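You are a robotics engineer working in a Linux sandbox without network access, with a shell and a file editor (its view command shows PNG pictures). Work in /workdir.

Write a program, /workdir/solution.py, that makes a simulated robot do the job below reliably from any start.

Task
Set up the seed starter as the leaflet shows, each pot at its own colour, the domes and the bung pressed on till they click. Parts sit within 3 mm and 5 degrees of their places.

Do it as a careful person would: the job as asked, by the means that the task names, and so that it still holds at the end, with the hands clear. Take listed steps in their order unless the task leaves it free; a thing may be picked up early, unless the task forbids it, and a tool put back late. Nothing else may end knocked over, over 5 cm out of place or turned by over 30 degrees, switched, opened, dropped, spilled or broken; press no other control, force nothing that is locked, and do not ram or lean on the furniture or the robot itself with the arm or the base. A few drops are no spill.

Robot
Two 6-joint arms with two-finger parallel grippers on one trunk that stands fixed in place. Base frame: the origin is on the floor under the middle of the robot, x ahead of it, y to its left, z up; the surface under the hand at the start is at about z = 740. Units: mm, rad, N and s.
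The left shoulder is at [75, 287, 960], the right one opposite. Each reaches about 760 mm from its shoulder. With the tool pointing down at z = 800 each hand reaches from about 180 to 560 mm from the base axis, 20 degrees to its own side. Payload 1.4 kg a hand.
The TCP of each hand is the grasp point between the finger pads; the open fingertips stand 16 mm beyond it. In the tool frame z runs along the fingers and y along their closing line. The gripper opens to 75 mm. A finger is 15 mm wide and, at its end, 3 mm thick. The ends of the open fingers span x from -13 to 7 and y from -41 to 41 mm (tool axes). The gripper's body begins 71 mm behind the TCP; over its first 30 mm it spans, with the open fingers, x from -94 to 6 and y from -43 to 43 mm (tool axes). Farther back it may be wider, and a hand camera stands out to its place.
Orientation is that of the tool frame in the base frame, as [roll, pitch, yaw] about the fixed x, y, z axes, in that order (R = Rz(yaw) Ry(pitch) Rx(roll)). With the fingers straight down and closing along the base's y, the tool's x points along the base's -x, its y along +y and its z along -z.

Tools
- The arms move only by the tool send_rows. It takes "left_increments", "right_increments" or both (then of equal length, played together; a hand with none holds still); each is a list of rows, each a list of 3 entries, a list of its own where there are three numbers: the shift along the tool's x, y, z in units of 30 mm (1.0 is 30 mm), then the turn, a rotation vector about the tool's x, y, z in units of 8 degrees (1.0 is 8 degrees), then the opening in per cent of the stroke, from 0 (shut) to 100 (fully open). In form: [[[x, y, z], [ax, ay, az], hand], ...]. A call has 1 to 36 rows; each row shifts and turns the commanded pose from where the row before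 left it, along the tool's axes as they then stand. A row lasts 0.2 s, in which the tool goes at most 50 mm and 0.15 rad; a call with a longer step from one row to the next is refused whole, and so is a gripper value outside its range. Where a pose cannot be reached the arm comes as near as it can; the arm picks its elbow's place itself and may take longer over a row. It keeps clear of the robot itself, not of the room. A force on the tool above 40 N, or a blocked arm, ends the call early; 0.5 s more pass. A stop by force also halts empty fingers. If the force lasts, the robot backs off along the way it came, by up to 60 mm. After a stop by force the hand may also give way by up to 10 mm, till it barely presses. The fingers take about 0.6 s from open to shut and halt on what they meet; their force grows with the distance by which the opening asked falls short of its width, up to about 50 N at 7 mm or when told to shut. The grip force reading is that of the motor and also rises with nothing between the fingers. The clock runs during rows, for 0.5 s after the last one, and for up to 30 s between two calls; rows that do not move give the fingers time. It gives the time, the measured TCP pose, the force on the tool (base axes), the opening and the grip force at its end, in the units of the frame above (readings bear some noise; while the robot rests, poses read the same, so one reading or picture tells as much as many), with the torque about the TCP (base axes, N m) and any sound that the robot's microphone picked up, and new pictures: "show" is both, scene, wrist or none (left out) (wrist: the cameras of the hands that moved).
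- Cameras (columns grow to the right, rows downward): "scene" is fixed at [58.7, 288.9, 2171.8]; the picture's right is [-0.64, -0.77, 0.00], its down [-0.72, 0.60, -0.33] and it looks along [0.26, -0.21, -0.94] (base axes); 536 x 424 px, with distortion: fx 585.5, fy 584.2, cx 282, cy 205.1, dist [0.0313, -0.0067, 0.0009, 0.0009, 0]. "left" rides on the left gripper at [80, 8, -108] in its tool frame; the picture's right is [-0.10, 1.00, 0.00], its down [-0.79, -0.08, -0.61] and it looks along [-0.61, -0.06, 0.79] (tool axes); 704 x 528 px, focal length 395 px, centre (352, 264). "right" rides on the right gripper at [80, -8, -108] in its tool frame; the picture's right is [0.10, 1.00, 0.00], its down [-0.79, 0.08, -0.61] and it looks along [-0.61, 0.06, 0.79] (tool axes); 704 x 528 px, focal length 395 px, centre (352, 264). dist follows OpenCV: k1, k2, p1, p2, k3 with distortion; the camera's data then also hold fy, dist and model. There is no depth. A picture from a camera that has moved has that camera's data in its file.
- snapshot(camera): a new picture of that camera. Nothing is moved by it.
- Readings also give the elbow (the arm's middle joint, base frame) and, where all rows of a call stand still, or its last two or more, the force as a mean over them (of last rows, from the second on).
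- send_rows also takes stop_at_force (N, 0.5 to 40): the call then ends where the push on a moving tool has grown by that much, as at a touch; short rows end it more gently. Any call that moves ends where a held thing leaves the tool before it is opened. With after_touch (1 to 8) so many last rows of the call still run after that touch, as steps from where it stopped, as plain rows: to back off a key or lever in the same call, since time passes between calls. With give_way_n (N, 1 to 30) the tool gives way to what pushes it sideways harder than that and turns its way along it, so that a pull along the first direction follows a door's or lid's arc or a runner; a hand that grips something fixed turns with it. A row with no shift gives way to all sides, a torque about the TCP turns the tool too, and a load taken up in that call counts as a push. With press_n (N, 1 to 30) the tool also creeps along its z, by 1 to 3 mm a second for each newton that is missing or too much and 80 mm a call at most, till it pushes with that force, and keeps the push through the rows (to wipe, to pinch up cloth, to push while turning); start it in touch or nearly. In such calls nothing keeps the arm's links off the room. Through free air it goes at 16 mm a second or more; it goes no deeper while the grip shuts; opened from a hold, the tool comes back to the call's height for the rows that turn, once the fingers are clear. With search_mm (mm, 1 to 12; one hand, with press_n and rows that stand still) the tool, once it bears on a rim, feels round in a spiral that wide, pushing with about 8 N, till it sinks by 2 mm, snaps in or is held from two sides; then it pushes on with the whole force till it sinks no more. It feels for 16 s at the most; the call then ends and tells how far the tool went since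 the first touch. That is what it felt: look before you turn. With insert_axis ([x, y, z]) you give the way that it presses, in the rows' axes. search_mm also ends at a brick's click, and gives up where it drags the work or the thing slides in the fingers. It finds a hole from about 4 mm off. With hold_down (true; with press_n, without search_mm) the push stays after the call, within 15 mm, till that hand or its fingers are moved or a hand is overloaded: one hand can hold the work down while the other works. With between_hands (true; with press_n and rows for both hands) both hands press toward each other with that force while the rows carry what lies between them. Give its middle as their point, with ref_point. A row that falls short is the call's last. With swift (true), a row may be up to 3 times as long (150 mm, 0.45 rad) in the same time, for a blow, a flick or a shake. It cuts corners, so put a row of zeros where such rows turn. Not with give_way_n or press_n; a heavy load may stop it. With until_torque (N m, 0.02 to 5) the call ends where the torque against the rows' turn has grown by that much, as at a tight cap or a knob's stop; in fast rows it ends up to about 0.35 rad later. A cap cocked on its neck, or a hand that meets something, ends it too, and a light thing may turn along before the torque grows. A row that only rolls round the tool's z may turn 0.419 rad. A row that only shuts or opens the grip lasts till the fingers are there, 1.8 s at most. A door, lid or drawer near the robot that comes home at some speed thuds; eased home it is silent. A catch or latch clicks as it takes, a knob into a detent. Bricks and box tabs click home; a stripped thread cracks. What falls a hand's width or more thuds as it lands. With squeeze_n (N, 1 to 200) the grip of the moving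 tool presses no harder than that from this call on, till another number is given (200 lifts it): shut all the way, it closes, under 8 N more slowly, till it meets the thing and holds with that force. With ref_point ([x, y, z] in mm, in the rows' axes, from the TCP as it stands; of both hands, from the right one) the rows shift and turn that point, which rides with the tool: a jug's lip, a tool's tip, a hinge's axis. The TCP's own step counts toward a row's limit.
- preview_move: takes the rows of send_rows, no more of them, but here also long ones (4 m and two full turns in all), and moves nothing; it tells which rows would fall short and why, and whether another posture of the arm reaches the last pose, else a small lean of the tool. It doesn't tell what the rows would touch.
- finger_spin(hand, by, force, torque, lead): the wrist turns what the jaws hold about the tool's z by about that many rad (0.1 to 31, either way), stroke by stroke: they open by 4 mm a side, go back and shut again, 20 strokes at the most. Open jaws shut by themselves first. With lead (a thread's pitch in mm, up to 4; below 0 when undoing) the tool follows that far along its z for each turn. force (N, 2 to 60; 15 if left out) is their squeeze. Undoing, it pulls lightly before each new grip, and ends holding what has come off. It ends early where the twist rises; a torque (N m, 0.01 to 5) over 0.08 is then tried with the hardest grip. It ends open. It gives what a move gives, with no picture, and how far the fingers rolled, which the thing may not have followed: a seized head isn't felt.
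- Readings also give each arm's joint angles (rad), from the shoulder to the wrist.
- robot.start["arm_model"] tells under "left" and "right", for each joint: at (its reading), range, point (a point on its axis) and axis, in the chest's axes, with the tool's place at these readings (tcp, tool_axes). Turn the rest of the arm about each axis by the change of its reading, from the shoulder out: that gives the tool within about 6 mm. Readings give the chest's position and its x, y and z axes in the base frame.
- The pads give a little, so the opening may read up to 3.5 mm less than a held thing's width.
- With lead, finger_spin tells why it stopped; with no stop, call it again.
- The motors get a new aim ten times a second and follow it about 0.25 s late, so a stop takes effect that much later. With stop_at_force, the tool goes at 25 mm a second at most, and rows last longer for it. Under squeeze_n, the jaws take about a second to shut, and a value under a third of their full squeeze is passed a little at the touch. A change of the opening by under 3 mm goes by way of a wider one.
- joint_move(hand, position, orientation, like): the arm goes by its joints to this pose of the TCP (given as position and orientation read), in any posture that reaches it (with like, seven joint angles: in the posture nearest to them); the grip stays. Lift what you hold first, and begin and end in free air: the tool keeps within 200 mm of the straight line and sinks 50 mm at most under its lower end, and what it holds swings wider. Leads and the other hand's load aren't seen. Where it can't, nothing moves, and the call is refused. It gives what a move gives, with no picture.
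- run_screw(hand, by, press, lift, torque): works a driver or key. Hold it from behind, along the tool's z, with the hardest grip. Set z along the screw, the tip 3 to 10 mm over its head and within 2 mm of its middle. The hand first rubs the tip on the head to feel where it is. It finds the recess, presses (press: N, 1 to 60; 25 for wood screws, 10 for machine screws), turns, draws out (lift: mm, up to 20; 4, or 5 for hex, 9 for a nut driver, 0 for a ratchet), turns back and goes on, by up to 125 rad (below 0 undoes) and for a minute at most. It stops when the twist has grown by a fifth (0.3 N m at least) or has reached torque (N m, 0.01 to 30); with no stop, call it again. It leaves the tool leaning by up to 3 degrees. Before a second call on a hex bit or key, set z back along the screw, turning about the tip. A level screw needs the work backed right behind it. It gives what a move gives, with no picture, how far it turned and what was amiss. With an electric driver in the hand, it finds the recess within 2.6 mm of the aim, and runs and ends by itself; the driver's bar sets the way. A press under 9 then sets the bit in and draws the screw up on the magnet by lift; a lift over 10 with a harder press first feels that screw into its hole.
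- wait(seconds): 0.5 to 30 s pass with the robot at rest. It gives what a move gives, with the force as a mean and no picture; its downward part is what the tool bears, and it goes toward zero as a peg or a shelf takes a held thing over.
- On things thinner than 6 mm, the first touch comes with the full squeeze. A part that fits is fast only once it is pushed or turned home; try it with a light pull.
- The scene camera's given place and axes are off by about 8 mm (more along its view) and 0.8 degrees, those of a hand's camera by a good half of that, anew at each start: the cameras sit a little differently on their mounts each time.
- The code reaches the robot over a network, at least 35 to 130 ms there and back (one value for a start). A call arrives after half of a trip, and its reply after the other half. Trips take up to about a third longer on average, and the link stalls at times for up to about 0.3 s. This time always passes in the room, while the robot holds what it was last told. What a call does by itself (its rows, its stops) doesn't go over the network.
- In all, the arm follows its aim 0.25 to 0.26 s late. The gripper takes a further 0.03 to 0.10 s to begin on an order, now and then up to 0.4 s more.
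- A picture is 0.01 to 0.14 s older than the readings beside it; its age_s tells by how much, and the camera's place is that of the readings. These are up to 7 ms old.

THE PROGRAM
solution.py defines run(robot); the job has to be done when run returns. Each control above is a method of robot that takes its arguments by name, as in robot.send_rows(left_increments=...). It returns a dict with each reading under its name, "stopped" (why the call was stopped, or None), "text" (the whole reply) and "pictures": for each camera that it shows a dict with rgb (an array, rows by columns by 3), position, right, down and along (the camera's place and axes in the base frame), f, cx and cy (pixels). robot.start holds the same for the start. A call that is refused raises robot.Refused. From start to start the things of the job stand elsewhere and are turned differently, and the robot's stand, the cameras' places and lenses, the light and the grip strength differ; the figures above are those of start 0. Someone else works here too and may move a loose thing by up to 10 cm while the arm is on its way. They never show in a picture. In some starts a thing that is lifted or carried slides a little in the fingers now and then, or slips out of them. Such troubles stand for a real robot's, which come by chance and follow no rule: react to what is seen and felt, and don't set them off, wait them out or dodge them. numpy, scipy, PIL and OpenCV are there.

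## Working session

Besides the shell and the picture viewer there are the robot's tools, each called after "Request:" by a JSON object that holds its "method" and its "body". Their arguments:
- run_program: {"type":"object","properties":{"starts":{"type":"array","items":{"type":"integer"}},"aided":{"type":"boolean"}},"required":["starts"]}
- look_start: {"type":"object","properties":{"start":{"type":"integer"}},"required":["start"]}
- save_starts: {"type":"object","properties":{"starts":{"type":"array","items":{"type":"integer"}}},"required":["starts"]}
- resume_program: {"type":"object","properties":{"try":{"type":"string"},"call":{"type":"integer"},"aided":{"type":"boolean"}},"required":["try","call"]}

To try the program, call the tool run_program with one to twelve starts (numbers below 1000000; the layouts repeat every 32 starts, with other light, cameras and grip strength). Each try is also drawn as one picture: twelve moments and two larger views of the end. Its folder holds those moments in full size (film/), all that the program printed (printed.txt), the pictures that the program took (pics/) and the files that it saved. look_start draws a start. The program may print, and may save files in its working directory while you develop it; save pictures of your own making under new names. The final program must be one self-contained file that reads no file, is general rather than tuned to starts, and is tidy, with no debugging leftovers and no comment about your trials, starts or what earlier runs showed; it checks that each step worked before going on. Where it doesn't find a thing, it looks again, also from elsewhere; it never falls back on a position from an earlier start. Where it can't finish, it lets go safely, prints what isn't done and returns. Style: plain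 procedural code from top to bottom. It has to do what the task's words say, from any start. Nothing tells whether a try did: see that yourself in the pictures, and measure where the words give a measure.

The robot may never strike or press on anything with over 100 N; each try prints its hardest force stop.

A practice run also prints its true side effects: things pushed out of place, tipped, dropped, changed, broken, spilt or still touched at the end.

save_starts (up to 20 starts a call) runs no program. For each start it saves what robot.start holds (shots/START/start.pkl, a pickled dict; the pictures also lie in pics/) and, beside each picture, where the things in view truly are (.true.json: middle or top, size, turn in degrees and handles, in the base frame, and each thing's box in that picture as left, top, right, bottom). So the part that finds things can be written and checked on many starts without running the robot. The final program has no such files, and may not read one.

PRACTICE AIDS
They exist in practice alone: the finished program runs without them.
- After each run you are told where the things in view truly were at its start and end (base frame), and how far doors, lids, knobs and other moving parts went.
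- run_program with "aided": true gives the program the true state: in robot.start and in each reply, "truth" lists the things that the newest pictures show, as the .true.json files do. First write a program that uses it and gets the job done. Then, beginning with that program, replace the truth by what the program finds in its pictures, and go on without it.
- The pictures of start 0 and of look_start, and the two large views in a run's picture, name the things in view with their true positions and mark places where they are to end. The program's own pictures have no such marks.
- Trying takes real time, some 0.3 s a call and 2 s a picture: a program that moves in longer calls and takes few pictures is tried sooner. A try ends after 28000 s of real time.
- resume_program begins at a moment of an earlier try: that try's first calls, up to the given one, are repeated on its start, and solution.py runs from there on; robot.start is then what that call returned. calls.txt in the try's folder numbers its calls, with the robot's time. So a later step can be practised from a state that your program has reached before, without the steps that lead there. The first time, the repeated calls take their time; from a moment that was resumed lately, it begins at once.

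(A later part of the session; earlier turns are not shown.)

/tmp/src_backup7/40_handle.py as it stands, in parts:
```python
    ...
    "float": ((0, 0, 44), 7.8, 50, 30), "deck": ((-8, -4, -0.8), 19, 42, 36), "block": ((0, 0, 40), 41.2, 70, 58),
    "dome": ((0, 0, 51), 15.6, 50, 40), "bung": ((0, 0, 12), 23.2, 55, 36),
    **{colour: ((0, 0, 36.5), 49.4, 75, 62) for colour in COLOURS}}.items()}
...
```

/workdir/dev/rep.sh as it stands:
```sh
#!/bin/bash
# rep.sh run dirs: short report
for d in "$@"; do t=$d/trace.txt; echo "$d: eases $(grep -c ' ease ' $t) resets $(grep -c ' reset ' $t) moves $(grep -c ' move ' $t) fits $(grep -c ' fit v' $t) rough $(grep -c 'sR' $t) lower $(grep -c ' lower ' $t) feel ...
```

Request:
{"method": "run_program", "body": {"starts": [32,35,36,37,38,39,40,41,42,43,44,45], "aided": true}}

```text
start 32: the program ran to its end; ended at 729 s after 399 calls; force stops 0; side effects: none; picture: runs/035_start32/film.png
truly, at the start (base frame, mm): seed starter trough middle [559.0, 57.0, 768.0], turned -94.0 degrees; water level float middle [440.0, -189.0, 787.0], turned -92.0 degrees; seed starter deck middle [561.0, 360.0, 762.0], turned -89.0 degrees; purple starter pot middle [438.0, 268.0, 772.0], turned -89.0 degrees; compost block middle [526.0, -151.0, 782.0], turned -92.0 degrees; orange starter pot middle [436.0, 448.0, 772.0], turned -89.0 degrees; compost block middle [524.0, -236.0, 782.0], turned -42.0 degrees; blue starter pot middle [437.0, 358.0, 772.0], turned -89.0 degrees; compost block middle [521.0, -321.0, 782.0], turned 8.0 degrees; seedling dome middle [614.0, -154.0, 780.0], turned -92.0 degrees; seedling dome middle [612.0, -239.0, 780.0], turned -92.0 degrees; seedling dome middle [609.0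, -324.0, 780.0], turned -92.0 degrees; filler bung middle [438.0, -279.0, 761.0], turned -92.0 degrees; seed pot board middle [509.0, 359.0, 744.0], turned -89.0 degrees; seed dome board middle [524.0, -236.0, 747.0], turned -92.0 degrees
truly, at the end (base frame, mm): seed starter trough middle [559.0, 57.0, 768.0], turned -94.0 degrees; water level float middle [572.0, -49.0, 787.0], turned -82.0 degrees; seed starter deck middle [560.0, 56.0, 802.0], turned -94.0 degrees; purple starter pot middle [559.0, 152.0, 788.0], turned -130.0 degrees; compost block middle [558.0, 151.0, 802.0], turned -76.0 degrees; orange starter pot middle [554.0, 86.0, 788.0], turned -144.0 degrees; compost block middle [555.0, 86.0, 802.0], turned -13.0 degrees; blue starter pot middle [548.0, 20.0, 788.0], turned -135.0 degrees; compost block middle [547.0, 19.0, 802.0], turned 50.0 degrees; seedling dome middle [559.0, 152.0, 830.0], turned -64.0 degrees; seedling dome middle [554.0, 86.0, 830.0], turned -59.0 degrees; seedling dome middle [548.0, 20.0, 830.0], turned -55.0 degrees; filler bung middle [525.0, -47.0, 799.0], turned -51.0 degrees; seed pot board middle [509.0, 359.0, 744.0], turned -89.0 degrees; seed dome board middle [524.0, -236.0, 747.0], turned -92.0 degrees
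66 Trying again: the left arm was stopped on its way.
67 TRUTH deck [539.0, 356.0, 762.0] tilt 0 yaw -96.0 off by 999
397 The seed starter is set up.
399 real time 997

start 35: the program ran to its end; ended at 778 s after 424 calls; force stops 0; side effects: none; picture: runs/035_start35/film.png
truly, at the start (base frame, mm): seed starter trough middle [554.0, 58.0, 768.0], turned -92.0 degrees; water level float middle [449.0, -191.0, 787.0], turned -87.0 degrees; seed starter deck middle [570.0, 365.0, 762.0], turned -87.0 degrees; purple starter pot middle [451.0, 269.0, 772.0], turned -87.0 degrees; compost block middle [532.0, -146.0, 782.0], turned -87.0 degrees; orange starter pot middle [441.0, 448.0, 772.0], turned -87.0 degrees; compost block middle [537.0, -231.0, 782.0], turned -37.0 degrees; blue starter pot middle [446.0, 358.0, 772.0], turned -87.0 degrees; compost block middle [542.0, -316.0, 782.0], turned 13.0 degrees; seedling dome middle [619.0, -141.0, 780.0], turned -87.0 degrees; seedling dome middle [624.0, -226.0, 780.0], turned -87.0 degrees; seedling dome middle [629.0, -310.0, 780.0], turned -87.0 degrees; filler bung middle [454.0, -281.0, 761.0], turned -87.0 degrees; seed dome board middle [537.0, -231.0, 747.0], turned -87.0 degrees
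truly, at the end (base frame, mm): seed starter trough middle [554.0, 58.0, 768.0], turned -92.0 degrees; water level float middle [570.0, -48.0, 787.0], turned -77.0 degrees; seed starter deck middle [553.0, 57.0, 802.0], turned -92.0 degrees; purple starter pot middle [548.0, 151.0, 788.0], turned -133.0 degrees; compost block middle [549.0, 152.0, 802.0], turned -70.0 degrees; orange starter pot middle [547.0, 87.0, 788.0], turned -145.0 degrees; compost block middle [547.0, 88.0, 802.0], turned -11.0 degrees; blue starter pot middle [545.0, 20.0, 788.0], turned -116.0 degrees; compost block middle [544.0, 20.0, 802.0], turned 67.0 degrees; seedling dome middle [548.0, 151.0, 830.0], turned -60.0 degrees; seedling dome middle [547.0, 87.0, 830.0], turned -56.0 degrees; seedling dome middle [545.0, 20.0, 830.0], turned -42.0 degrees; filler bung middle [522.0, -47.0, 799.0], turned -34.0 degrees; orange t-shirt middle [271.0, 611.0, 751.0], its own corners (two of the hem, then the upper outer ends) [[390.0, 635.0, 753.0], [388.0, 570.0, 749.0], [302.0, 541.0, 749.0], [303.0, 684.0, 751.0]], the middle of its top edge [396.0, 614.0, 748.0], 27% lying open; seed pot board middle [518.0, 362.0, 744.0], turned -87.0 degrees; seed dome board middle [537.0, -231.0, 747.0], turned -87.0 degrees
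422 The seed starter is set up.
424 real time 1092

start 36: the program ran to its end; ended at 772 s after 399 calls; force stops 0; side effects: none; picture: runs/035_start36/film.png
truly, at the start (base frame, mm): seed starter trough middle [521.0, 62.0, 768.0], turned -94.0 degrees; water level float middle [447.0, -197.0, 787.0], turned -89.0 degrees; seed starter deck middle [581.0, 377.0, 762.0], turned -90.0 degrees; purple starter pot middle [457.0, 286.0, 772.0], turned -90.0 degrees; compost block middle [531.0, -156.0, 782.0], turned -89.0 degrees; orange starter pot middle [456.0, 466.0, 772.0], turned -90.0 degrees; compost block middle [532.0, -241.0, 782.0], turned -39.0 degrees; blue starter pot middle [457.0, 376.0, 772.0], turned -90.0 degrees; compost block middle [534.0, -326.0, 782.0], turned 11.0 degrees; seedling dome middle [619.0, -155.0, 780.0], turned -89.0 degrees; seedling dome middle [620.0, -240.0, 780.0], turned -89.0 degrees; seedling dome middle [621.0, -325.0, 780.0], turned -89.0 degrees; filler bung middle [448.0, -287.0, 761.0], turned -89.0 degrees; orange t-shirt middle [271.0, 611.0, 751.0], its own corners (two of the hem, then the upper outer ends) [[390.0, 635.0, 753.0], [388.0, 570.0, 749.0], [302.0, 541.0, 749.0], [303.0, 684.0, 751.0]], the middle of its top edge [396.0, 614.0, 748.0], 27% lying open; seed pot board middle [529.0, 377.0, 744.0], turned -90.0 degrees
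truly, at the end (base frame, mm): seed starter trough middle [521.0, 62.0, 768.0], turned -94.0 degrees; water level float middle [533.0, -45.0, 787.0], turned -76.0 degrees; seed starter deck middle [520.0, 62.0, 802.0], turned -94.0 degrees; purple starter pot middle [518.0, 158.0, 788.0], turned -105.0 degrees; compost block middle [518.0, 158.0, 802.0], turned -51.0 degrees; orange starter pot middle [513.0, 91.0, 788.0], turned -148.0 degrees; compost block middle [513.0, 92.0, 802.0], turned -15.0 degrees; blue starter pot middle [510.0, 26.0, 788.0], turned -134.0 degrees; compost block middle [509.0, 25.0, 802.0], turned 50.0 degrees; seedling dome middle [518.0, 158.0, 830.0], turned -59.0 degrees; seedling dome middle [513.0, 91.0, 830.0], turned -55.0 degrees; seedling dome middle [510.0, 26.0, 830.0], turned -49.0 degrees; filler bung middle [485.0, -41.0, 799.0], turned -38.0 degrees; orange t-shirt middle [271.0, 611.0, 751.0], its own corners (two of the hem, then the upper outer ends) [[390.0, 635.0, 753.0], [388.0, 570.0, 749.0], [302.0, 541.0, 749.0], [303.0, 684.0, 751.0]], the middle of its top edge [396.0, 614.0, 748.0], 27% lying open; seed pot board middle [529.0, 377.0, 744.0], turned -90.0 degrees; seed dome board middle [532.0, -241.0, 747.0], turned -89.0 degrees
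397 The seed starter is set up.
399 real time 1070

start 37: the program ran to its end; ended at 759 s after 428 calls; force stops 0; side effects: none; picture: runs/035_start37/film.png
truly, at the start (base frame, mm): seed starter trough middle [552.0, 67.0, 768.0], turned -92.0 degrees; water level float middle [450.0, -185.0, 787.0], turned -90.0 degrees; seed starter deck middle [592.0, 369.0, 762.0], turned -90.0 degrees; purple starter pot middle [468.0, 279.0, 772.0], turned -90.0 degrees; compost block middle [535.0, -145.0, 782.0], turned -90.0 degrees; orange starter pot middle [468.0, 459.0, 772.0], turned -90.0 degrees; compost block middle [535.0, -230.0, 782.0], turned -40.0 degrees; blue starter pot middle [468.0, 369.0, 772.0], turned -90.0 degrees; compost block middle [535.0, -315.0, 782.0], turned 10.0 degrees; seedling dome middle [623.0, -145.0, 780.0], turned -90.0 degrees; seedling dome middle [623.0, -230.0, 780.0], turned -90.0 degrees; seedling dome middle [623.0, -315.0, 780.0], turned -90.0 degrees; filler bung middle [450.0, -275.0, 761.0], turned -90.0 degrees; seed pot board middle [540.0, 369.0, 744.0], turned -90.0 degrees; seed dome board middle [535.0, -230.0, 747.0], turned -90.0 degrees
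truly, at the end (base frame, mm): seed starter trough middle [552.0, 67.0, 768.0], turned -92.0 degrees; water level float middle [568.0, -38.0, 787.0], turned -78.0 degrees; seed starter deck middle [553.0, 66.0, 802.0], turned -92.0 degrees; purple starter pot middle [548.0, 161.0, 788.0], turned -133.0 degrees; compost block middle [548.0, 162.0, 802.0], turned -76.0 degrees; orange starter pot middle [547.0, 94.0, 788.0], turned -140.0 degrees; compost block middle [546.0, 95.0, 802.0], turned -12.0 degrees; blue starter pot middle [544.0, 30.0, 788.0], turned -135.0 degrees; compost block middle [545.0, 29.0, 802.0], turned 41.0 degrees; seedling dome middle [548.0, 161.0, 830.0], turned -64.0 degrees; seedling dome middle [547.0, 94.0, 830.0], turned -57.0 degrees; seedling dome middle [544.0, 30.0, 830.0], turned -61.0 degrees; filler bung middle [522.0, -38.0, 799.0], turned -47.0 degrees; orange t-shirt middle [271.0, 611.0, 751.0], its own corners (two of the hem, then the upper outer ends) [[390.0, 635.0, 753.0], [388.0, 570.0, 749.0], [302.0, 541.0, 749.0], [303.0, 684.0, 751.0]], the middle of its top edge [396.0, 614.0, 748.0], 27% lying open; seed pot board middle [540.0, 369.0, 744.0], turned -90.0 degrees; seed dome board middle [535.0, -230.0, 747.0], turned -90.0 degrees
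425 The seed starter is set up.
428 real time 1057

start 38: the program ran to its end; ended at 740 s after 394 calls; force stops 0; side effects: none; picture: runs/035_start38/film.png
truly, at the start (base frame, mm): seed starter trough middle [555.0, 66.0, 768.0], turned -91.0 degrees; water level float middle [452.0, -186.0, 787.0], turned -92.0 degrees; seed starter deck middle [577.0, 381.0, 762.0], turned -89.0 degrees; purple starter pot middle [454.0, 289.0, 772.0], turned -89.0 degrees; compost block middle [538.0, -148.0, 782.0], turned -92.0 degrees; orange starter pot middle [451.0, 469.0, 772.0], turned -89.0 degrees; compost block middle [535.0, -233.0, 782.0], turned -42.0 degrees; blue starter pot middle [453.0, 379.0, 772.0], turned -89.0 degrees; compost block middle [532.0, -318.0, 782.0], turned 8.0 degrees; seedling dome middle [626.0, -151.0, 780.0], turned -92.0 degrees; seedling dome middle [623.0, -236.0, 780.0], turned -92.0 degrees; seedling dome middle [620.0, -321.0, 780.0], turned -92.0 degrees; filler bung middle [449.0, -275.0, 761.0], turned -92.0 degrees; orange t-shirt middle [271.0, 611.0, 751.0], its own corners (two of the hem, then the upper outer ends) [[390.0, 635.0, 753.0], [388.0, 570.0, 749.0], [302.0, 541.0, 749.0], [303.0, 684.0, 751.0]], the middle of its top edge [396.0, 614.0, 748.0], 27% lying open; seed dome board middle [535.0, -233.0, 747.0], turned -92.0 degrees; seed pot board middle [525.0, 380.0, 744.0], turned -89.0 degrees
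truly, at the end (base frame, mm): seed starter trough middle [555.0, 66.0, 768.0], turned -91.0 degrees; water level float middle [573.0, -39.0, 787.0], turned -82.0 degrees; seed starter deck middle [555.0, 66.0, 802.0], turned -91.0 degrees; purple starter pot middle [549.0, 161.0, 788.0], turned -132.0 degrees; compost block middle [548.0, 161.0, 802.0], turned -74.0 degrees; orange starter pot middle [547.0, 95.0, 788.0], turned -141.0 degrees; compost block middle [546.0, 96.0, 802.0], turned -8.0 degrees; blue starter pot middle [548.0, 29.0, 788.0], turned -128.0 degrees; compost block middle [549.0, 29.0, 802.0], turned 42.0 degrees; seedling dome middle [549.0, 161.0, 830.0], turned -63.0 degrees; seedling dome middle [547.0, 95.0, 830.0], turned -59.0 degrees; seedling dome middle [548.0, 29.0, 830.0], turned -53.0 degrees; filler bung middle [526.0, -39.0, 799.0], turned -49.0 degrees; orange t-shirt middle [271.0, 611.0, 751.0], its own corners (two of the hem, then the upper outer ends) [[390.0, 635.0, 753.0], [388.0, 570.0, 749.0], [302.0, 541.0, 749.0], [303.0, 684.0, 751.0]], the middle of its top edge [396.0, 614.0, 748.0], 27% lying open; seed pot board middle [525.0, 380.0, 744.0], turned -89.0 degrees; seed dome board middle [535.0, -233.0, 747.0], turned -92.0 degrees
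392 The seed starter is set up.
394 real time 1033

start 39: the program ran to its end; ended at 766 s after 397 calls; force stops 0; side effects: none; picture: runs/035_start39/film.png
truly, at the start (base frame, mm): seed starter trough middle [553.0, 63.0, 768.0], turned -92.0 degrees; water level float middle [450.0, -185.0, 787.0], turned -90.0 degrees; seed starter deck middle [590.0, 379.0, 762.0], turned -88.0 degrees; purple starter pot middle [468.0, 285.0, 772.0], turned -88.0 degrees; compost block middle [535.0, -145.0, 782.0], turned -90.0 degrees; orange starter pot middle [463.0, 465.0, 772.0], turned -88.0 degrees; compost block middle [535.0, -230.0, 782.0], turned -40.0 degrees; blue starter pot middle [466.0, 375.0, 772.0], turned -88.0 degrees; compost block middle [535.0, -315.0, 782.0], turned 10.0 degrees; seedling dome middle [623.0, -145.0, 780.0], turned -90.0 degrees; seedling dome middle [623.0, -230.0, 780.0], turned -90.0 degrees; seedling dome middle [623.0, -315.0, 780.0], turned -90.0 degrees; filler bung middle [450.0, -275.0, 761.0], turned -90.0 degrees; seed pot board middle [538.0, 377.0, 744.0], turned -88.0 degrees
truly, at the end (base frame, mm): seed starter trough middle [553.0, 63.0, 768.0], turned -92.0 degrees; water level float middle [569.0, -43.0, 787.0], turned -80.0 degrees; seed starter deck middle [553.0, 62.0, 802.0], turned -92.0 degrees; purple starter pot middle [548.0, 158.0, 788.0], turned -129.0 degrees; compost block middle [547.0, 158.0, 802.0], turned -55.0 degrees; orange starter pot middle [545.0, 91.0, 788.0], turned -139.0 degrees; compost block middle [544.0, 92.0, 802.0], turned -5.0 degrees; blue starter pot middle [545.0, 26.0, 788.0], turned -128.0 degrees; compost block middle [544.0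, 25.0, 802.0], turned 49.0 degrees; seedling dome middle [548.0, 158.0, 830.0], turned -61.0 degrees; seedling dome middle [545.0, 91.0, 830.0], turned -58.0 degrees; seedling dome middle [545.0, 26.0, 830.0], turned -54.0 degrees; filler bung middle [522.0, -42.0, 799.0], turned -45.0 degrees; seed pot board middle [538.0, 377.0, 744.0], turned -88.0 degrees; seed dome board middle [535.0, -230.0, 747.0], turned -90.0 degrees
53 TRUTH deck [556.0, 356.0, 762.0] tilt 0 yaw -86.0 off by 39
55 Trying again: the deck is not where it was.
395 The seed starter is set up.
397 real time 1070

start 40: the program ran to its end; ended at 744 s after 389 calls; force stops 0; side effects: none; picture: runs/035_start40/film.png
truly, at the start (base frame, mm): seed starter trough middle [524.0, 67.0, 768.0], turned -93.0 degrees; water level float middle [450.0, -185.0, 787.0], turned -90.0 degrees; seed starter deck middle [587.0, 365.0, 762.0], turned -90.0 degrees; purple starter pot middle [463.0, 275.0, 772.0], turned -90.0 degrees; compost block middle [535.0, -145.0, 782.0], turned -90.0 degrees; orange starter pot middle [463.0, 455.0, 772.0], turned -90.0 degrees; compost block middle [535.0, -230.0, 782.0], turned -40.0 degrees; blue starter pot middle [463.0, 365.0, 772.0], turned -90.0 degrees; compost block middle [535.0, -315.0, 782.0], turned 10.0 degrees; seedling dome middle [623.0, -145.0, 780.0], turned -90.0 degrees; seedling dome middle [623.0, -230.0, 780.0], turned -90.0 degrees; seedling dome middle [623.0, -315.0, 780.0], turned -90.0 degrees; filler bung middle [450.0, -275.0, 761.0], turned -90.0 degrees; seed pot board middle [535.0, 365.0, 744.0], turned -90.0 degrees
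truly, at the end (base frame, mm): seed starter trough middle [524.0, 67.0, 768.0], turned -93.0 degrees; water level float middle [537.0, -40.0, 787.0], turned -77.0 degrees; seed starter deck middle [523.0, 66.0, 802.0], turned -93.0 degrees; purple starter pot middle [521.0, 161.0, 788.0], turned -142.0 degrees; compost block middle [521.0, 162.0, 802.0], turned -63.0 degrees; orange starter pot middle [516.0, 96.0, 788.0], turned -145.0 degrees; compost block middle [515.0, 95.0, 802.0], turned -17.0 degrees; blue starter pot middle [512.0, 29.0, 788.0], turned -134.0 degrees; compost block middle [512.0, 28.0, 802.0], turned 70.0 degrees; seedling dome middle [521.0, 161.0, 830.0], turned -61.0 degrees; seedling dome middle [516.0, 96.0, 830.0], turned -54.0 degrees; seedling dome middle [512.0, 29.0, 830.0], turned -54.0 degrees; filler bung middle [489.0, -37.0, 799.0], turned -46.0 degrees; orange t-shirt middle [271.0, 611.0, 751.0], its own corners (two of the hem, then the upper outer ends) [[390.0, 635.0, 753.0], [388.0, 570.0, 749.0], [302.0, 541.0, 749.0], [303.0, 684.0, 751.0]], the middle of its top edge [396.0, 614.0, 748.0], 27% lying open; seed pot board middle [535.0, 365.0, 744.0], turned -90.0 degrees; seed dome board middle [535.0, -230.0, 747.0], turned -90.0 degrees
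387 The seed starter is set up.
389 real time 1029

start 41: the program ran to its end; ended at 745 s after 395 calls; force stops 0; side effects: none; picture: runs/035_start41/film.png
truly, at the start (base frame, mm): seed starter trough middle [527.0, 61.0, 768.0], turned -92.0 degrees; water level float middle [450.0, -185.0, 787.0], turned -90.0 degrees; seed starter deck middle [578.0, 361.0, 762.0], turned -93.0 degrees; purple starter pot middle [449.0, 278.0, 772.0], turned -93.0 degrees; compost block middle [535.0, -145.0, 782.0], turned -90.0 degrees; orange starter pot middle [459.0, 458.0, 772.0], turned -93.0 degrees; compost block middle [535.0, -230.0, 782.0], turned -40.0 degrees; blue starter pot middle [454.0, 368.0, 772.0], turned -93.0 degrees; compost block middle [535.0, -315.0, 782.0], turned 10.0 degrees; seedling dome middle [623.0, -145.0, 780.0], turned -90.0 degrees; seedling dome middle [623.0, -230.0, 780.0], turned -90.0 degrees; seedling dome middle [623.0, -315.0, 780.0], turned -90.0 degrees; filler bung middle [450.0, -275.0, 761.0], turned -90.0 degrees; orange t-shirt middle [271.0, 611.0, 751.0], its own corners (two of the hem, then the upper outer ends) [[390.0, 635.0, 753.0], [388.0, 570.0, 749.0], [302.0, 541.0, 749.0], [303.0, 684.0, 751.0]], the middle of its top edge [396.0, 614.0, 748.0], 27% lying open; seed pot board middle [526.0, 364.0, 744.0], turned -93.0 degrees; seed dome board middle [535.0, -230.0, 747.0], turned -90.0 degrees
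truly, at the end (base frame, mm): seed starter trough middle [527.0, 61.0, 768.0], turned -92.0 degrees; water level float middle [542.0, -45.0, 787.0], turned -70.0 degrees; seed starter deck middle [526.0, 60.0, 802.0], turned -92.0 degrees; purple starter pot middle [521.0, 156.0, 788.0], turned -135.0 degrees; compost block middle [521.0, 156.0, 802.0], turned -67.0 degrees; orange starter pot middle [518.0, 89.0, 788.0], turned -154.0 degrees; compost block middle [518.0, 90.0, 802.0], turned -20.0 degrees; blue starter pot middle [517.0, 23.0, 788.0], turned -146.0 degrees; compost block middle [518.0, 22.0, 802.0], turned 37.0 degrees; seedling dome middle [521.0, 156.0, 830.0], turned -61.0 degrees; seedling dome middle [518.0, 89.0, 830.0], turned -57.0 degrees; seedling dome middle [517.0, 23.0, 830.0], turned -66.0 degrees; filler bung middle [494.0, -43.0, 799.0], turned -47.0 degrees; orange t-shirt middle [271.0, 611.0, 751.0], its own corners (two of the hem, then the upper outer ends) [[390.0, 635.0, 753.0], [388.0, 570.0, 749.0], [302.0, 541.0, 749.0], [303.0, 684.0, 751.0]], the middle of its top edge [396.0, 614.0, 748.0], 27% lying open; seed pot board middle [526.0, 364.0, 744.0], turned -93.0 degrees; seed dome board middle [535.0, -230.0, 747.0], turned -90.0 degrees
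323 TRUTH dome [597.0, -250.0, 780.0] tilt 0 yaw -97.0 off by 70
325 Trying again: the dome is not where it was.
393 The seed starter is set up.
395 real time 1059

start 42: the program ran to its end; ended at 773 s after 406 calls; force stops 0; side effects: none; picture: runs/035_start42/film.png
truly, at the start (base frame, mm): seed starter trough middle [546.0, 65.0, 768.0], turned -87.0 degrees; water level float middle [443.0, -182.0, 787.0], turned -92.0 degrees; seed starter deck middle [587.0, 365.0, 762.0], turned -90.0 degrees; purple starter pot middle [463.0, 275.0, 772.0], turned -90.0 degrees; compost block middle [529.0, -145.0, 782.0], turned -92.0 degrees; orange starter pot middle [463.0, 455.0, 772.0], turned -90.0 degrees; compost block middle [526.0, -230.0, 782.0], turned -42.0 degrees; blue starter pot middle [463.0, 365.0, 772.0], turned -90.0 degrees; compost block middle [523.0, -315.0, 782.0], turned 8.0 degrees; seedling dome middle [617.0, -149.0, 780.0], turned -92.0 degrees; seedling dome middle [614.0, -234.0, 780.0], turned -92.0 degrees; seedling dome middle [611.0, -319.0, 780.0], turned -92.0 degrees; filler bung middle [440.0, -272.0, 761.0], turned -92.0 degrees; seed dome board middle [526.0, -230.0, 747.0], turned -92.0 degrees; seed pot board middle [535.0, 365.0, 744.0], turned -90.0 degrees
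truly, at the end (base frame, mm): seed starter trough middle [546.0, 65.0, 768.0], turned -87.0 degrees; water level float middle [571.0, -38.0, 787.0], turned -83.0 degrees; seed starter deck middle [546.0, 66.0, 802.0], turned -87.0 degrees; purple starter pot middle [533.0, 160.0, 788.0], turned -136.0 degrees; compost block middle [533.0, 162.0, 802.0], turned -73.0 degrees; orange starter pot middle [537.0, 95.0, 788.0], turned -136.0 degrees; compost block middle [537.0, 96.0, 802.0], turned -14.0 degrees; blue starter pot middle [539.0, 29.0, 788.0], turned -129.0 degrees; compost block middle [539.0, 28.0, 802.0], turned 50.0 degrees; seedling dome middle [533.0, 160.0, 830.0], turned -66.0 degrees; seedling dome middle [537.0, 95.0, 830.0], turned -60.0 degrees; seedling dome middle [539.0, 29.0, 830.0], turned -56.0 degrees; filler bung middle [523.0, -41.0, 799.0], turned -49.0 degrees; seed pot board middle [535.0, 365.0, 744.0], turned -90.0 degrees; seed dome board middle [526.0, -230.0, 747.0], turned -92.0 degrees
55 TRUTH deck [560.0, 355.0, 762.0] tilt 0 yaw -91.0 off by 28
57 Trying again: the deck is not where it was.
403 The seed starter is set up.
406 real time 1107

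start 43: the program ran to its end; ended at 807 s after 420 calls; force stops 0; side effects: none; picture: runs/035_start43/film.png
truly, at the start (base frame, mm): seed starter trough middle [551.0, 60.0, 768.0], turned -86.0 degrees; water level float middle [450.0, -185.0, 787.0], turned -90.0 degrees; seed starter deck middle [590.0, 389.0, 762.0], turned -86.0 degrees; purple starter pot middle [473.0, 289.0, 772.0], turned -86.0 degrees; compost block middle [535.0, -145.0, 782.0], turned -90.0 degrees; orange starter pot middle [459.0, 469.0, 772.0], turned -86.0 degrees; compost block middle [535.0, -230.0, 782.0], turned -40.0 degrees; blue starter pot middle [466.0, 379.0, 772.0], turned -86.0 degrees; compost block middle [535.0, -315.0, 782.0], turned 10.0 degrees; seedling dome middle [623.0, -145.0, 780.0], turned -90.0 degrees; seedling dome middle [623.0, -230.0, 780.0], turned -90.0 degrees; seedling dome middle [623.0, -315.0, 780.0], turned -90.0 degrees; filler bung middle [450.0, -275.0, 761.0], turned -90.0 degrees; seed pot board middle [538.0, 385.0, 744.0], turned -86.0 degrees
truly, at the end (base frame, mm): seed starter trough middle [551.0, 60.0, 768.0], turned -86.0 degrees; water level float middle [577.0, -43.0, 787.0], turned -81.0 degrees; seed starter deck middle [551.0, 60.0, 802.0], turned -86.0 degrees; purple starter pot middle [536.0, 153.0, 788.0], turned -127.0 degrees; compost block middle [536.0, 154.0, 802.0], turned -73.0 degrees; orange starter pot middle [540.0, 88.0, 788.0], turned -131.0 degrees; compost block middle [541.0, 87.0, 802.0], turned 0.0 degrees; blue starter pot middle [545.0, 21.0, 788.0], turned -123.0 degrees; compost block middle [545.0, 22.0, 802.0], turned 50.0 degrees; seedling dome middle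 [536.0, 153.0, 830.0], turned -60.0 degrees; seedling dome middle [540.0, 88.0, 830.0], turned -58.0 degrees; seedling dome middle [545.0, 21.0, 830.0], turned -51.0 degrees; filler bung middle [530.0, -47.0, 799.0], turned -48.0 degrees; orange t-shirt middle [271.0, 611.0, 751.0], its own corners (two of the hem, then the upper outer ends) [[390.0, 635.0, 753.0], [388.0, 570.0, 749.0], [302.0, 541.0, 749.0], [303.0, 684.0, 751.0]], the middle of its top edge [396.0, 614.0, 748.0], 27% lying open; seed pot board middle [538.0, 384.0, 744.0], turned -86.0 degrees; seed dome board middle [535.0, -230.0, 747.0], turned -90.0 degrees
418 The seed starter is set up.
420 real time 1156

start 44: the program ran to its end; ended at 759 s after 408 calls; force stops 0; side effects: none; picture: runs/035_start44/film.png
truly, at the start (base frame, mm): seed starter trough middle [528.0, 62.0, 768.0], turned -86.0 degrees; water level float middle [450.0, -185.0, 787.0], turned -90.0 degrees; seed starter deck middle [578.0, 378.0, 762.0], turned -87.0 degrees; purple starter pot middle [459.0, 281.0, 772.0], turned -87.0 degrees; compost block middle [535.0, -145.0, 782.0], turned -90.0 degrees; orange starter pot middle [450.0, 461.0, 772.0], turned -87.0 degrees; compost block middle [535.0, -230.0, 782.0], turned -40.0 degrees; blue starter pot middle [454.0, 371.0, 772.0], turned -87.0 degrees; compost block middle [535.0, -315.0, 782.0], turned 10.0 degrees; seedling dome middle [623.0, -145.0, 780.0], turned -90.0 degrees; seedling dome middle [623.0, -230.0, 780.0], turned -90.0 degrees; seedling dome middle [623.0, -315.0, 780.0], turned -90.0 degrees; filler bung middle [450.0, -275.0, 761.0], turned -90.0 degrees; orange t-shirt middle [271.0, 611.0, 751.0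], its own corners (two of the hem, then the upper outer ends) [[390.0, 635.0, 753.0], [388.0, 570.0, 749.0], [302.0, 541.0, 749.0], [303.0, 684.0, 751.0]], the middle of its top edge [396.0, 614.0, 748.0], 27% lying open; seed pot board middle [526.0, 375.0, 744.0], turned -87.0 degrees
truly, at the end (base frame, mm): seed starter trough middle [528.0, 62.0, 768.0], turned -86.0 degrees; water level float middle [555.0, -41.0, 787.0], turned -70.0 degrees; seed starter deck middle [529.0, 63.0, 802.0], turned -86.0 degrees; purple starter pot middle [515.0, 158.0, 788.0], turned -126.0 degrees; compost block middle [514.0, 156.0, 802.0], turned -56.0 degrees; orange starter pot middle [520.0, 91.0, 788.0], turned -135.0 degrees; compost block middle [520.0, 91.0, 802.0], turned -11.0 degrees; blue starter pot middle [525.0, 26.0, 788.0], turned -129.0 degrees; compost block middle [524.0, 26.0, 802.0], turned 48.0 degrees; seedling dome middle [515.0, 158.0, 830.0], turned -60.0 degrees; seedling dome middle [520.0, 91.0, 830.0], turned -57.0 degrees; seedling dome middle [525.0, 26.0, 830.0], turned -53.0 degrees; filler bung middle [509.0, -44.0, 799.0], turned -45.0 degrees; orange t-shirt middle [271.0, 611.0, 751.0], its own corners (two of the hem, then the upper outer ends) [[390.0, 635.0, 753.0], [388.0, 570.0, 749.0], [302.0, 541.0, 749.0], [303.0, 684.0, 751.0]], the middle of its top edge [396.0, 614.0, 748.0], 27% lying open; seed pot board middle [526.0, 375.0, 744.0], turned -87.0 degrees; seed dome board middle [535.0, -230.0, 747.0], turned -90.0 degrees
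406 The seed starter is set up.
408 real time 1094

start 45: the program ran to its end; ended at 748 s after 408 calls; force stops 1, the hardest at 40 N; side effects: none; picture: runs/035_start45/film.png
truly, at the start (base frame, mm): seed starter trough middle [529.0, 62.0, 768.0], turned -92.0 degrees; water level float middle [441.0, -180.0, 787.0], turned -93.0 degrees; seed starter deck middle [590.0, 375.0, 762.0], turned -87.0 degrees; purple starter pot middle [472.0, 277.0, 772.0], turned -87.0 degrees; compost block middle [528.0, -146.0, 782.0], turned -93.0 degrees; orange starter pot middle [461.0, 457.0, 772.0], turned -87.0 degrees; compost block middle [523.0, -231.0, 782.0], turned -43.0 degrees; blue starter pot middle [466.0, 367.0, 772.0], turned -87.0 degrees; compost block middle [518.0, -315.0, 782.0], turned 7.0 degrees; seedling dome middle [616.0, -151.0, 780.0], turned -93.0 degrees; seedling dome middle [611.0, -236.0, 780.0], turned -93.0 degrees; seedling dome middle [605.0, -321.0, 780.0], turned -93.0 degrees; filler bung middle [435.0, -270.0, 761.0], turned -93.0 degrees; seed pot board middle [538.0, 372.0, 744.0], turned -87.0 degrees; seed dome board middle [523.0, -231.0, 747.0], turned -93.0 degrees
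truly, at the end (base frame, mm): seed starter trough middle [529.0, 62.0, 768.0], turned -92.0 degrees; water level float middle [545.0, -43.0, 787.0], turned -84.0 degrees; seed starter deck middle [529.0, 62.0, 802.0], turned -92.0 degrees; purple starter pot middle [524.0, 156.0, 788.0], turned -133.0 degrees; compost block middle [524.0, 155.0, 802.0], turned -74.0 degrees; orange starter pot middle [522.0, 90.0, 788.0], turned -142.0 degrees; compost block middle [521.0, 90.0, 802.0], turned -21.0 degrees; blue starter pot middle [520.0, 25.0, 788.0], turned -130.0 degrees; compost block middle [520.0, 26.0, 802.0], turned 46.0 degrees; seedling dome middle [524.0, 156.0, 830.0], turned -66.0 degrees; seedling dome middle [522.0, 90.0, 830.0], turned -59.0 degrees; seedling dome middle [520.0, 25.0, 830.0], turned -54.0 degrees; filler bung middle [498.0, -42.0, 799.0], turned -49.0 degrees; orange t-shirt middle [271.0, 611.0, 751.0], its own corners (two of the hem, then the upper outer ends) [[390.0, 635.0, 753.0], [388.0, 570.0, 749.0], [302.0, 541.0, 749.0], [303.0, 684.0, 751.0]], the middle of its top edge [396.0, 614.0, 748.0], 27% lying open; seed pot board middle [538.0, 372.0, 744.0], turned -87.0 degrees; seed dome board middle [523.0, -231.0, 747.0], turned -93.0 degrees
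405 The seed starter is set up.
408 real time 1034
```

```bash
cd /workdir && dev/rep.sh runs/035_start* && grep -n "call [0-9]* send_rows [^N]" runs/035_start*/trace.txt | cut -c1-400; echo; grep -n -B25 -A14 "Trying again" runs/035_start32/trace.txt | cut -c1-260
```

```text
runs/035_start32: eases 73 resets 17 moves 100 fits 127 rough 23 lower 16 feel 3 slid 0 found 14 maxseat 3.5 3.7 
runs/035_start35: eases 89 resets 33 moves 96 fits 122 rough 25 lower 16 feel 8 slid 0 found 13 maxseat 3.8 4.8 
runs/035_start36: eases 85 resets 13 moves 96 fits 122 rough 27 lower 16 feel 6 slid 0 found 14 maxseat 3.5 3.9 
runs/035_start37: eases 97 resets 37 moves 96 fits 122 rough 35 lower 16 feel 2 slid 0 found 13 maxseat 3.3 4.2 
runs/035_start38: eases 80 resets 15 moves 96 fits 122 rough 26 lower 16 feel 5 slid 1 found 13 maxseat 3.1 3.7 
runs/035_start39: eases 82 resets 13 moves 98 fits 124 rough 27 lower 16 feel 4 slid 0 found 14 maxseat 3.4 3.8 
runs/035_start40: eases 72 resets 17 moves 96 fits 122 rough 27 lower 16 feel 8 slid 0 found 13 maxseat 3.4 3.4 
runs/035_start41: eases 78 resets 12 moves 98 fits 124 rough 26 lower 16 feel 5 slid 0 found 14 maxseat 4.0 4.0 
runs/035_start42: eases 84 resets 17 moves 97 fits 124 rough 29 lower 16 feel 6 slid 0 found 14 maxseat 4.3 4.4 
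runs/035_start43: eases 89 resets 26 moves 96 fits 124 rough 37 lower 17 feel 8 slid 0 found 14 maxseat 3.2 3.8 
runs/035_start44: eases 85 resets 21 moves 96 fits 122 rough 27 lower 16 feel 6 slid 0 found 14 maxseat 3.9 3.9 
runs/035_start45: eases 84 resets 26 moves 96 fits 122 rough 28 lower 16 feel 5 slid 0 found 13 maxseat 3.3 4.3 
runs/035_start32/trace.txt:136:   call 65 send_rows stopped in row 10 (left hand): the held thing left the tool; the commanded pose is now the measured one ['stopped in row 10 (left hand): the held thing left the tool; the commanded pose is now the measured one']
runs/035_start35/trace.txt:464:   call 313 send_rows stopped in row 6 (right hand): the arm was blocked; the commanded pose is now the measured one ['heard: snap', 'stops so far: 1', 'stopped in row 6 (right hand): the arm was blocked; the commanded pose is now the measured one']
runs/035_start43/trace.txt:442:   call 293 send_rows stopped in row 6 (right hand): the arm was blocked; the commanded pose is now the measured one ['stops so far: 1', 'stopped in row 6 (right hand): the arm was blocked; the commanded pose is now the measured one']
runs/035_start43/trace.txt:445:   call 295 send_rows stopped in row 7 (right hand): the arm was blocked; the commanded pose is now the measured one ['heard: snap', 'stops so far: 2', 'stopped in row 7 (right hand): the arm was blocked; the commanded pose is now the measured one']
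runs/035_start44/trace.txt:482:   call 326 send_rows stopped in row 6 (right hand): the arm was blocked; the commanded pose is now the measured one ['heard: snap', 'stops so far: 1', 'stopped in row 6 (right hand): the arm was blocked; the commanded pose is now the measured one']
runs/035_start45/trace.txt:541:   call 379 send_rows stopped in row 1 (right hand): the force on the tool passed its limit at 40 N (the readings are from after the stop); the commanded pose is now the measured one ['stops so far: 1, the hardest at 40 N', 'stopped in row 1 (right hand): the force on the tool passed its limit at 40 N (the readings are from after the stop); the commanded pose is now 

113-  seat miss 1.1 float [-0.2 -0.2  1. ] rot [ 0.  -0.2 30. ] 0.86/35
114-  vs truth: float [-1.7 -0.8  0.1] tilt 0.1/2; trough [-1.5 -0.5  0.1] tilt 0.1/0 yaw 0.2
115- 50 set_grip 30 F [-0.7, -0.8, -0.7] open 29.6 gf 0.0 elb 1.08 dz 0.1
116- 51 ease right [  0.   0. -20.] -> [-1.7 -0.9 -4.2] [ 0.1 -0.2 -0. ] .--+.. F [-1.4, -0.3, -1.4]
117- 52 move right [567. -52. 852.] err [0.  0.8 0.5] [ 0. -0.  0.] elb 1.02
118-  fit v053_right 0.2s trough:0.83/233/1.7 deck:0.56/11/2.3 float:0.88/83/1.1
119-  seat miss 0.5 float [-0.2  0.3 -0.2] rot [ 0.1  0.6 30. ] 0.88/83
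120-  vs truth: float [-1.2 -0.4 -0.1] tilt 0.7/0; trough [-1.4 -0.6  0.1] tilt 0.1/0 yaw 0.2
121-===== deck on trough
122-== checkpoint at53 call 53 time 108.8 real 143
123- grip deck left lean 25 yaw 0.02 0.1s
124- 54 move left [512. 355. 815.] err [ 0.7 -0.   1. ] [-0.2 -0.3 -0.1] elb 1.63
125- 55 move right [ 430. -137.  967.] err [0.6 0.4 1.8] [ 0.6 -0.2 -0.1] elb 1.70
126-  fit v056_left 0.3s trough:0.85/90/5.2
127- 57 move left [546. 356. 783.] err [0.5 0.4 1.3] [ 0.1 -0.2  0.1] elb 1.45
128-  fit v058_left 0.5s trough:0.98/44/1.0
129- 59 ease left [ 0.2  1.5 19.3] -> [1.4 0.1 1.2] [-0.1 -0.   0. ] ++.--. F [-2.1, -0.6, 2.5]
130-  fit v060_left 0.5s trough:0.95/38/0.5
131- 62 set_grip 0 F [-1.1, -1.3, 0.6] open 15.4 gf 50.2 elb 1.45 dz -0.2
132- 63 move left [548. 356. 796.] err [-0.4  0.5 -2.3] [-0.1  0.3  0. ] elb 1.41
133-  fit v064_left 0.2s trough:0.93/30/2.3 deck:0.90/429/0.9
134-  held deck change [0.6 0.5 0.3] [0.  0.1 0.2] open 15.4 
135-== checkpoint held64 call 64 time 127.8 real 165
136-   call 65 send_rows stopped in row 10 (left hand): the held thing left the tool; the commanded pose is now the measured one ['stopped in row 10 (left hand): the held thing left the tool; the commanded pose is now the measured one']
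137- 66 reset left [ 476.2  322.1 -580.7  301.2  181.2  380.2]
138:Trying again: the left arm was stopped on its way.
139-TRUTH deck [539.0, 356.0, 762.0] tilt 0 yaw -96.0 off by 999
140- 68 set_grip 15.0 F [1.5, 0.1, 0.5] open 15.0 gf 0.1 elb 1.33 dz -0.0
141- 69 move left [435. 299. 973.] err [ 1.1 -0.6  1.4] [-0.1 -0.2 -0.2] elb 1.39
142-  fit v070_left 0.4s trough:0.90/196/1.5 float:0.70/19/1.7
143-  find_in deck 1.1s [561.3 298.6 748. ] True 0.9 429 0.73 -> [535.7 355.9 748.2] False 0.98 share 0.96 FOUND
144- grip deck left lean 28 yaw -0.10 0.2s
145- 71 move left [485. 357. 815.] err [0.5 1.4 0.8] [ 0.1 -0.2  0.2] elb 1.83
146-  fit v072_left 0.3s trough:0.83/105/1.7
147- 73 move left [523. 353. 783.] err [0.4 0.6 1.1] [ 0.1 -0.1  0.1] elb 1.66
148-  fit v074_left 0.4s trough:0.91/92/1.1
149- 75 ease left [-0.1  1.5 19. ] -> [ 0.2 -0.2  1. ] [-0.2  0.3 -0.1] ++.--. F [-2.0, 0.1, 1.7]
150-  fit v076_left 0.2s trough:0.76/83/0.4
151- 78 set_grip 0 F [0.0, 0.6, -0.8] open 15.4 gf 49.8 elb 1.67 dz -0.2
152- 79 move left [523. 354. 796.] err [-0.4  0.6 -2.1] [-0.1  0.4  0.1] elb 1.63
```

```bash
cd /workdir && sed -n 520,560p runs/035_start45/trace.txt | cut -c1-240; echo; sed -n 425,450p runs/035_start43/trace.txt | cut -c1-240; grep -h "SLID" runs/035_start*/trace.txt
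```

```text
 360 ease dome 1 [1.7 1.3 1.1] -> [-2.5 -1.2 -3.1] [-1.7  1.7  0.7] ..++-. F [-4.1, -4.6, -1.3]
 361 ease dome 1 [-2.5 -1.2 -3.1] -> [ 2.7  2.2 -0.5] [-1.2  0.6  1.3] ...-.- F [4.5, 4.5, 0.3]
 362 ease dome 1 [ 2.7  2.2 -0.5] -> [-0.5 -0.  -2.4] [-1.6  1.2  1.3] ...+.. F [0.0, -0.1, 0.2]
 363 lower 9.6 moved [-1.1 -0.5 -6.8] dq [ 0.1 10.9  4.2 -5.8 -0.6  1.7] F [0.6, 0.8, 1.3]
   call 364 send_rows None ['heard: snap']
 364 feel 5 [ 0.2  0.8 11.2] -> [-0.9 -0.8  0.6] F [2.6, 1.5, 3.2]
 365 press 4 z 868.2 F [-0.6, -0.1, 3.0] open 13.9 gf 52.7 elb 1.06
 366 press 0 z 869.1 F [-3.2, -2.1, -1.7] open 13.9 gf 52.9 elb 1.06
 368 set_grip 40 F [0.3, 0.4, -0.2] open 40.1 gf 0.1 elb 1.06 dz -0.1
 369 ease right [  0.   0. -20.] -> [-0.7 -0.1  0.2] [ 0.8 -1.   0.1] .--+.. F [5.6, 5.3, 0.8]
 370 move right [519.  24. 916.] err [0.9 1.1 3.7] [ 0.3 -0.5  0. ] elb 0.96
===== bung on deck
== checkpoint at370 call 370 time 664.6 real 916
 grip bung right lean 19 yaw 0.08 0.1s
 371 move right [ 407. -273.  842.] err [-1.3 -0.7 -1.4] [ 0.1 -0.   0. ] elb 2.08
 372 move left [377.  71. 964.] err [ 0.1 -1.4 -1.2] [-0.3 -0.1 -0.3] elb 1.84
  fit v373_right 0.8s trough:0.99/76/1.8 deck:0.65/61/1.9 blue:0.71/16/1.9 dome 1:0.91/36/2.4 float:1.00/30/1.4
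 374 move right [ 433. -271.  810.] err [-0.1  0.2  0.6] [-0.  -0.2  0. ] elb 2.01
  fit v375_right 0.3s trough:0.99/72/1.3 deck:0.79/27/1.3 float:0.89/35/0.8
 376 ease right [ 0.1 -0.2 32.2] -> [ 1.5  0.6 -0.2] [ 0.2  1.1 -0.4] .++-.+ F [-1.7, -0.5, 0.8]
  fit v377_right 0.4s trough:1.00/50/0.7 deck:0.95/20/0.7 float:0.95/19/0.6
   call 379 send_rows stopped in row 1 (right hand): the force on the tool passed its limit at 40 N (the readings are from after the stop); the commanded pose is now the measured one ['stops so far: 1, the hardest at 40 N', 'stopped in row 
 380 reset right [ 0.1  9.3  1.  -8.3  0.2  0.2]
 380 set_grip 0 F [-1.4, -0.1, 0.1] open 23.1 gf 2.5 elb 2.01 dz 3.9
 381 move right [ 435. -270.  812.] err [ 0.9 -1.1  0. ] [-0.  -0.2 -0.1] elb 1.98
  fit v382_right 0.3s trough:0.97/83/0.9 deck:0.77/26/0.8 float:1.00/35/0.9 bung:0.95/43/2.3
  held bung change [2.2 0.4 0.4] [-0.1  0.2 -0. ] open 22.1 
== checkpoint held382 call 382 time 683.6 real 932
 383 move right [497. -45. 906.] err [ 0.5 -0.9  2.4] [ 0.3 -0.5  0. ] elb 0.92
  fit v384_right 1.7sR trough:0.99/195/3.6 deck:0.48/124/3.1 purple:0.32/31/3.7 orange:0.21/33/3.4 blue:0.79/44/3.4 block 1:0.19/15/3.4 block 2:0.61/20/3.3 block 3:0.72/15/3.7 dome 1:0.84/121/3.1 dome 2:0.66/83/3.2 dome 3:0.74/69/3.5 float:
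  fit v385_left 3.2sR trough:0.97/89/1.5 deck:0.48/82/1.3 orange:0.00/21/1.4 blue:0.62/56/1.3 block 1:0.22/28/1.3 block 2:0.75/27/1.3 dome 1:0.87/166/1.3 dome 2:0.75/91/1.1 float:0.97/23/1.7 bung:0.81/20/0.7
  held bung change [ 0.2  0.  -0.2] [ 0.  -0.4  0. ] open 22.1 
 386 move right [496. -45. 848.] err [-0.7  1.3  0.9] [ 0.5 -0.1 -0.2] elb 1.10
 387 ease bung [-3.   0.2 13.9] -> [ 2.5 -0.6  2.5] [-0.4  0.1  1.6] -+.-.- F [-4.8, -1.9, 0.5]
  fit v388_right 0.6s trough:0.90/221/0.8 deck:0.73/76/0.8 purple:0.68/16/1.1 orange:0.41/16/0.9 blue:0.74/44/0.6 block 1:0.48/10/0.6 dome 1:0.80/89/0.7 dome 2:0.86/47/0.9 dome 3:0.70/37/1.1 float:0.97/37/0.4 bung:0.82/43/0.1
  fit v389_left 1.5sR trough:0.97/76/0.1 deck:0.43/71/0.0 orange:0.00/21/0.1 blue:0.71/56/0.0 block 1:0.28/28/0.0 block 2:0.75/27/0.1 dome 1:0.87/166/0.1 dome 2:0.78/91/0.0 float:0.95/23/0.1 bung:0.98/21/0.0
  held bung change [-0.1  0.  -0. ] [ 0.  -0.1  0. ] open 22.1 
 390 ease bung [ 2.  -0.1  2.4] -> [1.3 1.2 1.3] [0.1 0.3 0.1] ..+-.+ F [3.4, 1.4, -0.6]
 391 ease bung [1.3 1.2 1.3] -> [ 1.6 -0.6  1.2] [-0.3  0.4 -2.4] ....++ F [1.6, -0.4, 0.9]
 392 ease bung [ 1.6 -0.6  1.2] -> [0.8 0.4 1.4] [ 0.2  0.7 -3.8] ....-+ F [1.8, 0.4, 0.7]
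 393 lower 13.4 moved [-2.4 -1.2 -8.7] dq [ 0.4 18.   0.5 -1.4  0.3 -0.2] F [0.2, 0.4, 1.7]

  held dome 3 change [ 0.2 -0.2  1. ] [ 0.1 -0.   0. ] open 14.1 
== checkpoint held280 call 280 time 510.1 real 709
 281 move right [533. 156. 916.] err [ 0.7 -0.2  1.1] [ 0.1 -0.1  0.3] elb 0.93
  fit v282_right 0.7sR deck:0.20/15/0.0 dome 3:0.87/231/0.1
  fit v283_left 2.0sR trough:0.93/141/1.0 deck:0.55/62/1.0 purple:0.95/43/1.0 orange:0.77/32/1.0 blue:0.91/25/1.1 block 1:0.87/22/1.0 block 2:0.38/18/1.1 block 3:0.93/15/1.3 float:0.64/13/1.1 dome 3:0.61/141/1.0
  held dome 3 change [-0.1 -0.1 -0.1] [ 0.2 -0.1 -0. ] open 14.1 
 284 ease dome 3 [-0.2 -1.9 21.8] -> [ 1.6  0.4 -0.5] [-0.1  1.4 -0.3] .+--.+ F [-4.9, -3.3, -0.8]
  fit v285_right 1.5sR deck:0.52/27/1.1 block 1:0.45/33/1.3 dome 3:0.83/232/0.3
  held dome 3 change [-0.4 -0.   0.1] [-0.  -0.1  0. ] open 14.1 
 286 lower 10.9 moved [-0.4 -0.1 -9.1] dq [ 1.  17.1 -3.  -4.   2.6  0. ] F [-0.2, 0.2, 2.2]
  fit v287_right 0.9sR trough:1.00/10/0.4 deck:0.43/33/0.4 purple:0.52/25/0.4 block 1:0.57/37/0.4 dome 3:0.77/232/0.1
  fit v288_left 2.0sR trough:0.94/132/0.1 deck:0.45/49/0.1 purple:0.76/43/0.1 orange:0.61/32/0.1 blue:0.89/25/0.1 block 1:0.20/22/0.1 block 2:0.33/18/0.1 block 3:0.97/15/0.2 float:0.80/6/0.1 dome 3:0.62/144/0.2
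  held dome 3 change [ 0.1  0.  -0.1] [ 0.  0. -0.] open 14.1 
 289 lower 13.9 moved [ -0.1  -2.6 -12.2] dq [-2.7 20.2 -0.8 -3.4  0.  -1.7] F [-5.0, -4.4, 0.5]
 291 reset right [  0.3  32.4   1.5 -20.2 -12.3  -5.8]
 291 ease dome 3 [ 2.5 -1.8 11.6] -> [ 2.6  1.6 12.4] [-0.9  0.9  1.9] .+---- F [2.1, 2.4, 0.8]
 292 press 4 z 864.8 F [-0.9, -0.3, 0.9] open 14.1 gf 55.3 elb 0.93
   call 293 send_rows stopped in row 6 (right hand): the arm was blocked; the commanded pose is now the measured one ['stops so far: 1', 'stopped in row 6 (right hand): the arm was blocked; the commanded pose is now the measured one']
 294 reset right [  0.4  57.3  44.2 142.5   1.4  -1.2]
 294 press 8 z 867.1 F [0.0, -0.4, 0.2] open 14.1 gf 55.0 elb 0.93
   call 295 send_rows stopped in row 7 (right hand): the arm was blocked; the commanded pose is now the measured one ['heard: snap', 'stops so far: 2', 'stopped in row 7 (right hand): the arm was blocked; the commanded pose is now the measu
 296 reset right [  1.1  90.9  60.  198.3   5.3   2.4]
 296 press 12 z 864.6 F [-2.0, -2.3, -1.5] open 14.1 gf 55.5 elb 0.93
 297 press 0 z 864.8 F [0.6, 0.1, -1.0] open 14.1 gf 55.0 elb 0.94
 299 set_grip 40 F [0.5, 0.7, 0.0] open 40.0 gf 0.0 elb 0.94 dz -0.0
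 300 ease right [  0.   0. -20.] -> [-0.3 -0.4  0.3] [ 0.7 -0.7  0.1] .-.+-. F [5.4, 4.5, 0.3]
  held bung change [2.6 0.7 1. ] [ 0.  -0.2  0. ] open 22.3 SLID
```

```bash
cd /workdir && sed -i 's/"bung": ((0, 0, 12), 23.2/"bung": ((0, 0, 13.5), 23.2/' src/40_handle.py && grep -n '"bung": ((0, 0' src/40_handle.py && dev/build.sh dev/trace.py
```

```text
9:    "dome": ((0, 0, 51), 15.6, 50, 40), "bung": ((0, 0, 13.5), 23.2, 55, 36),
1679 solution.py
```

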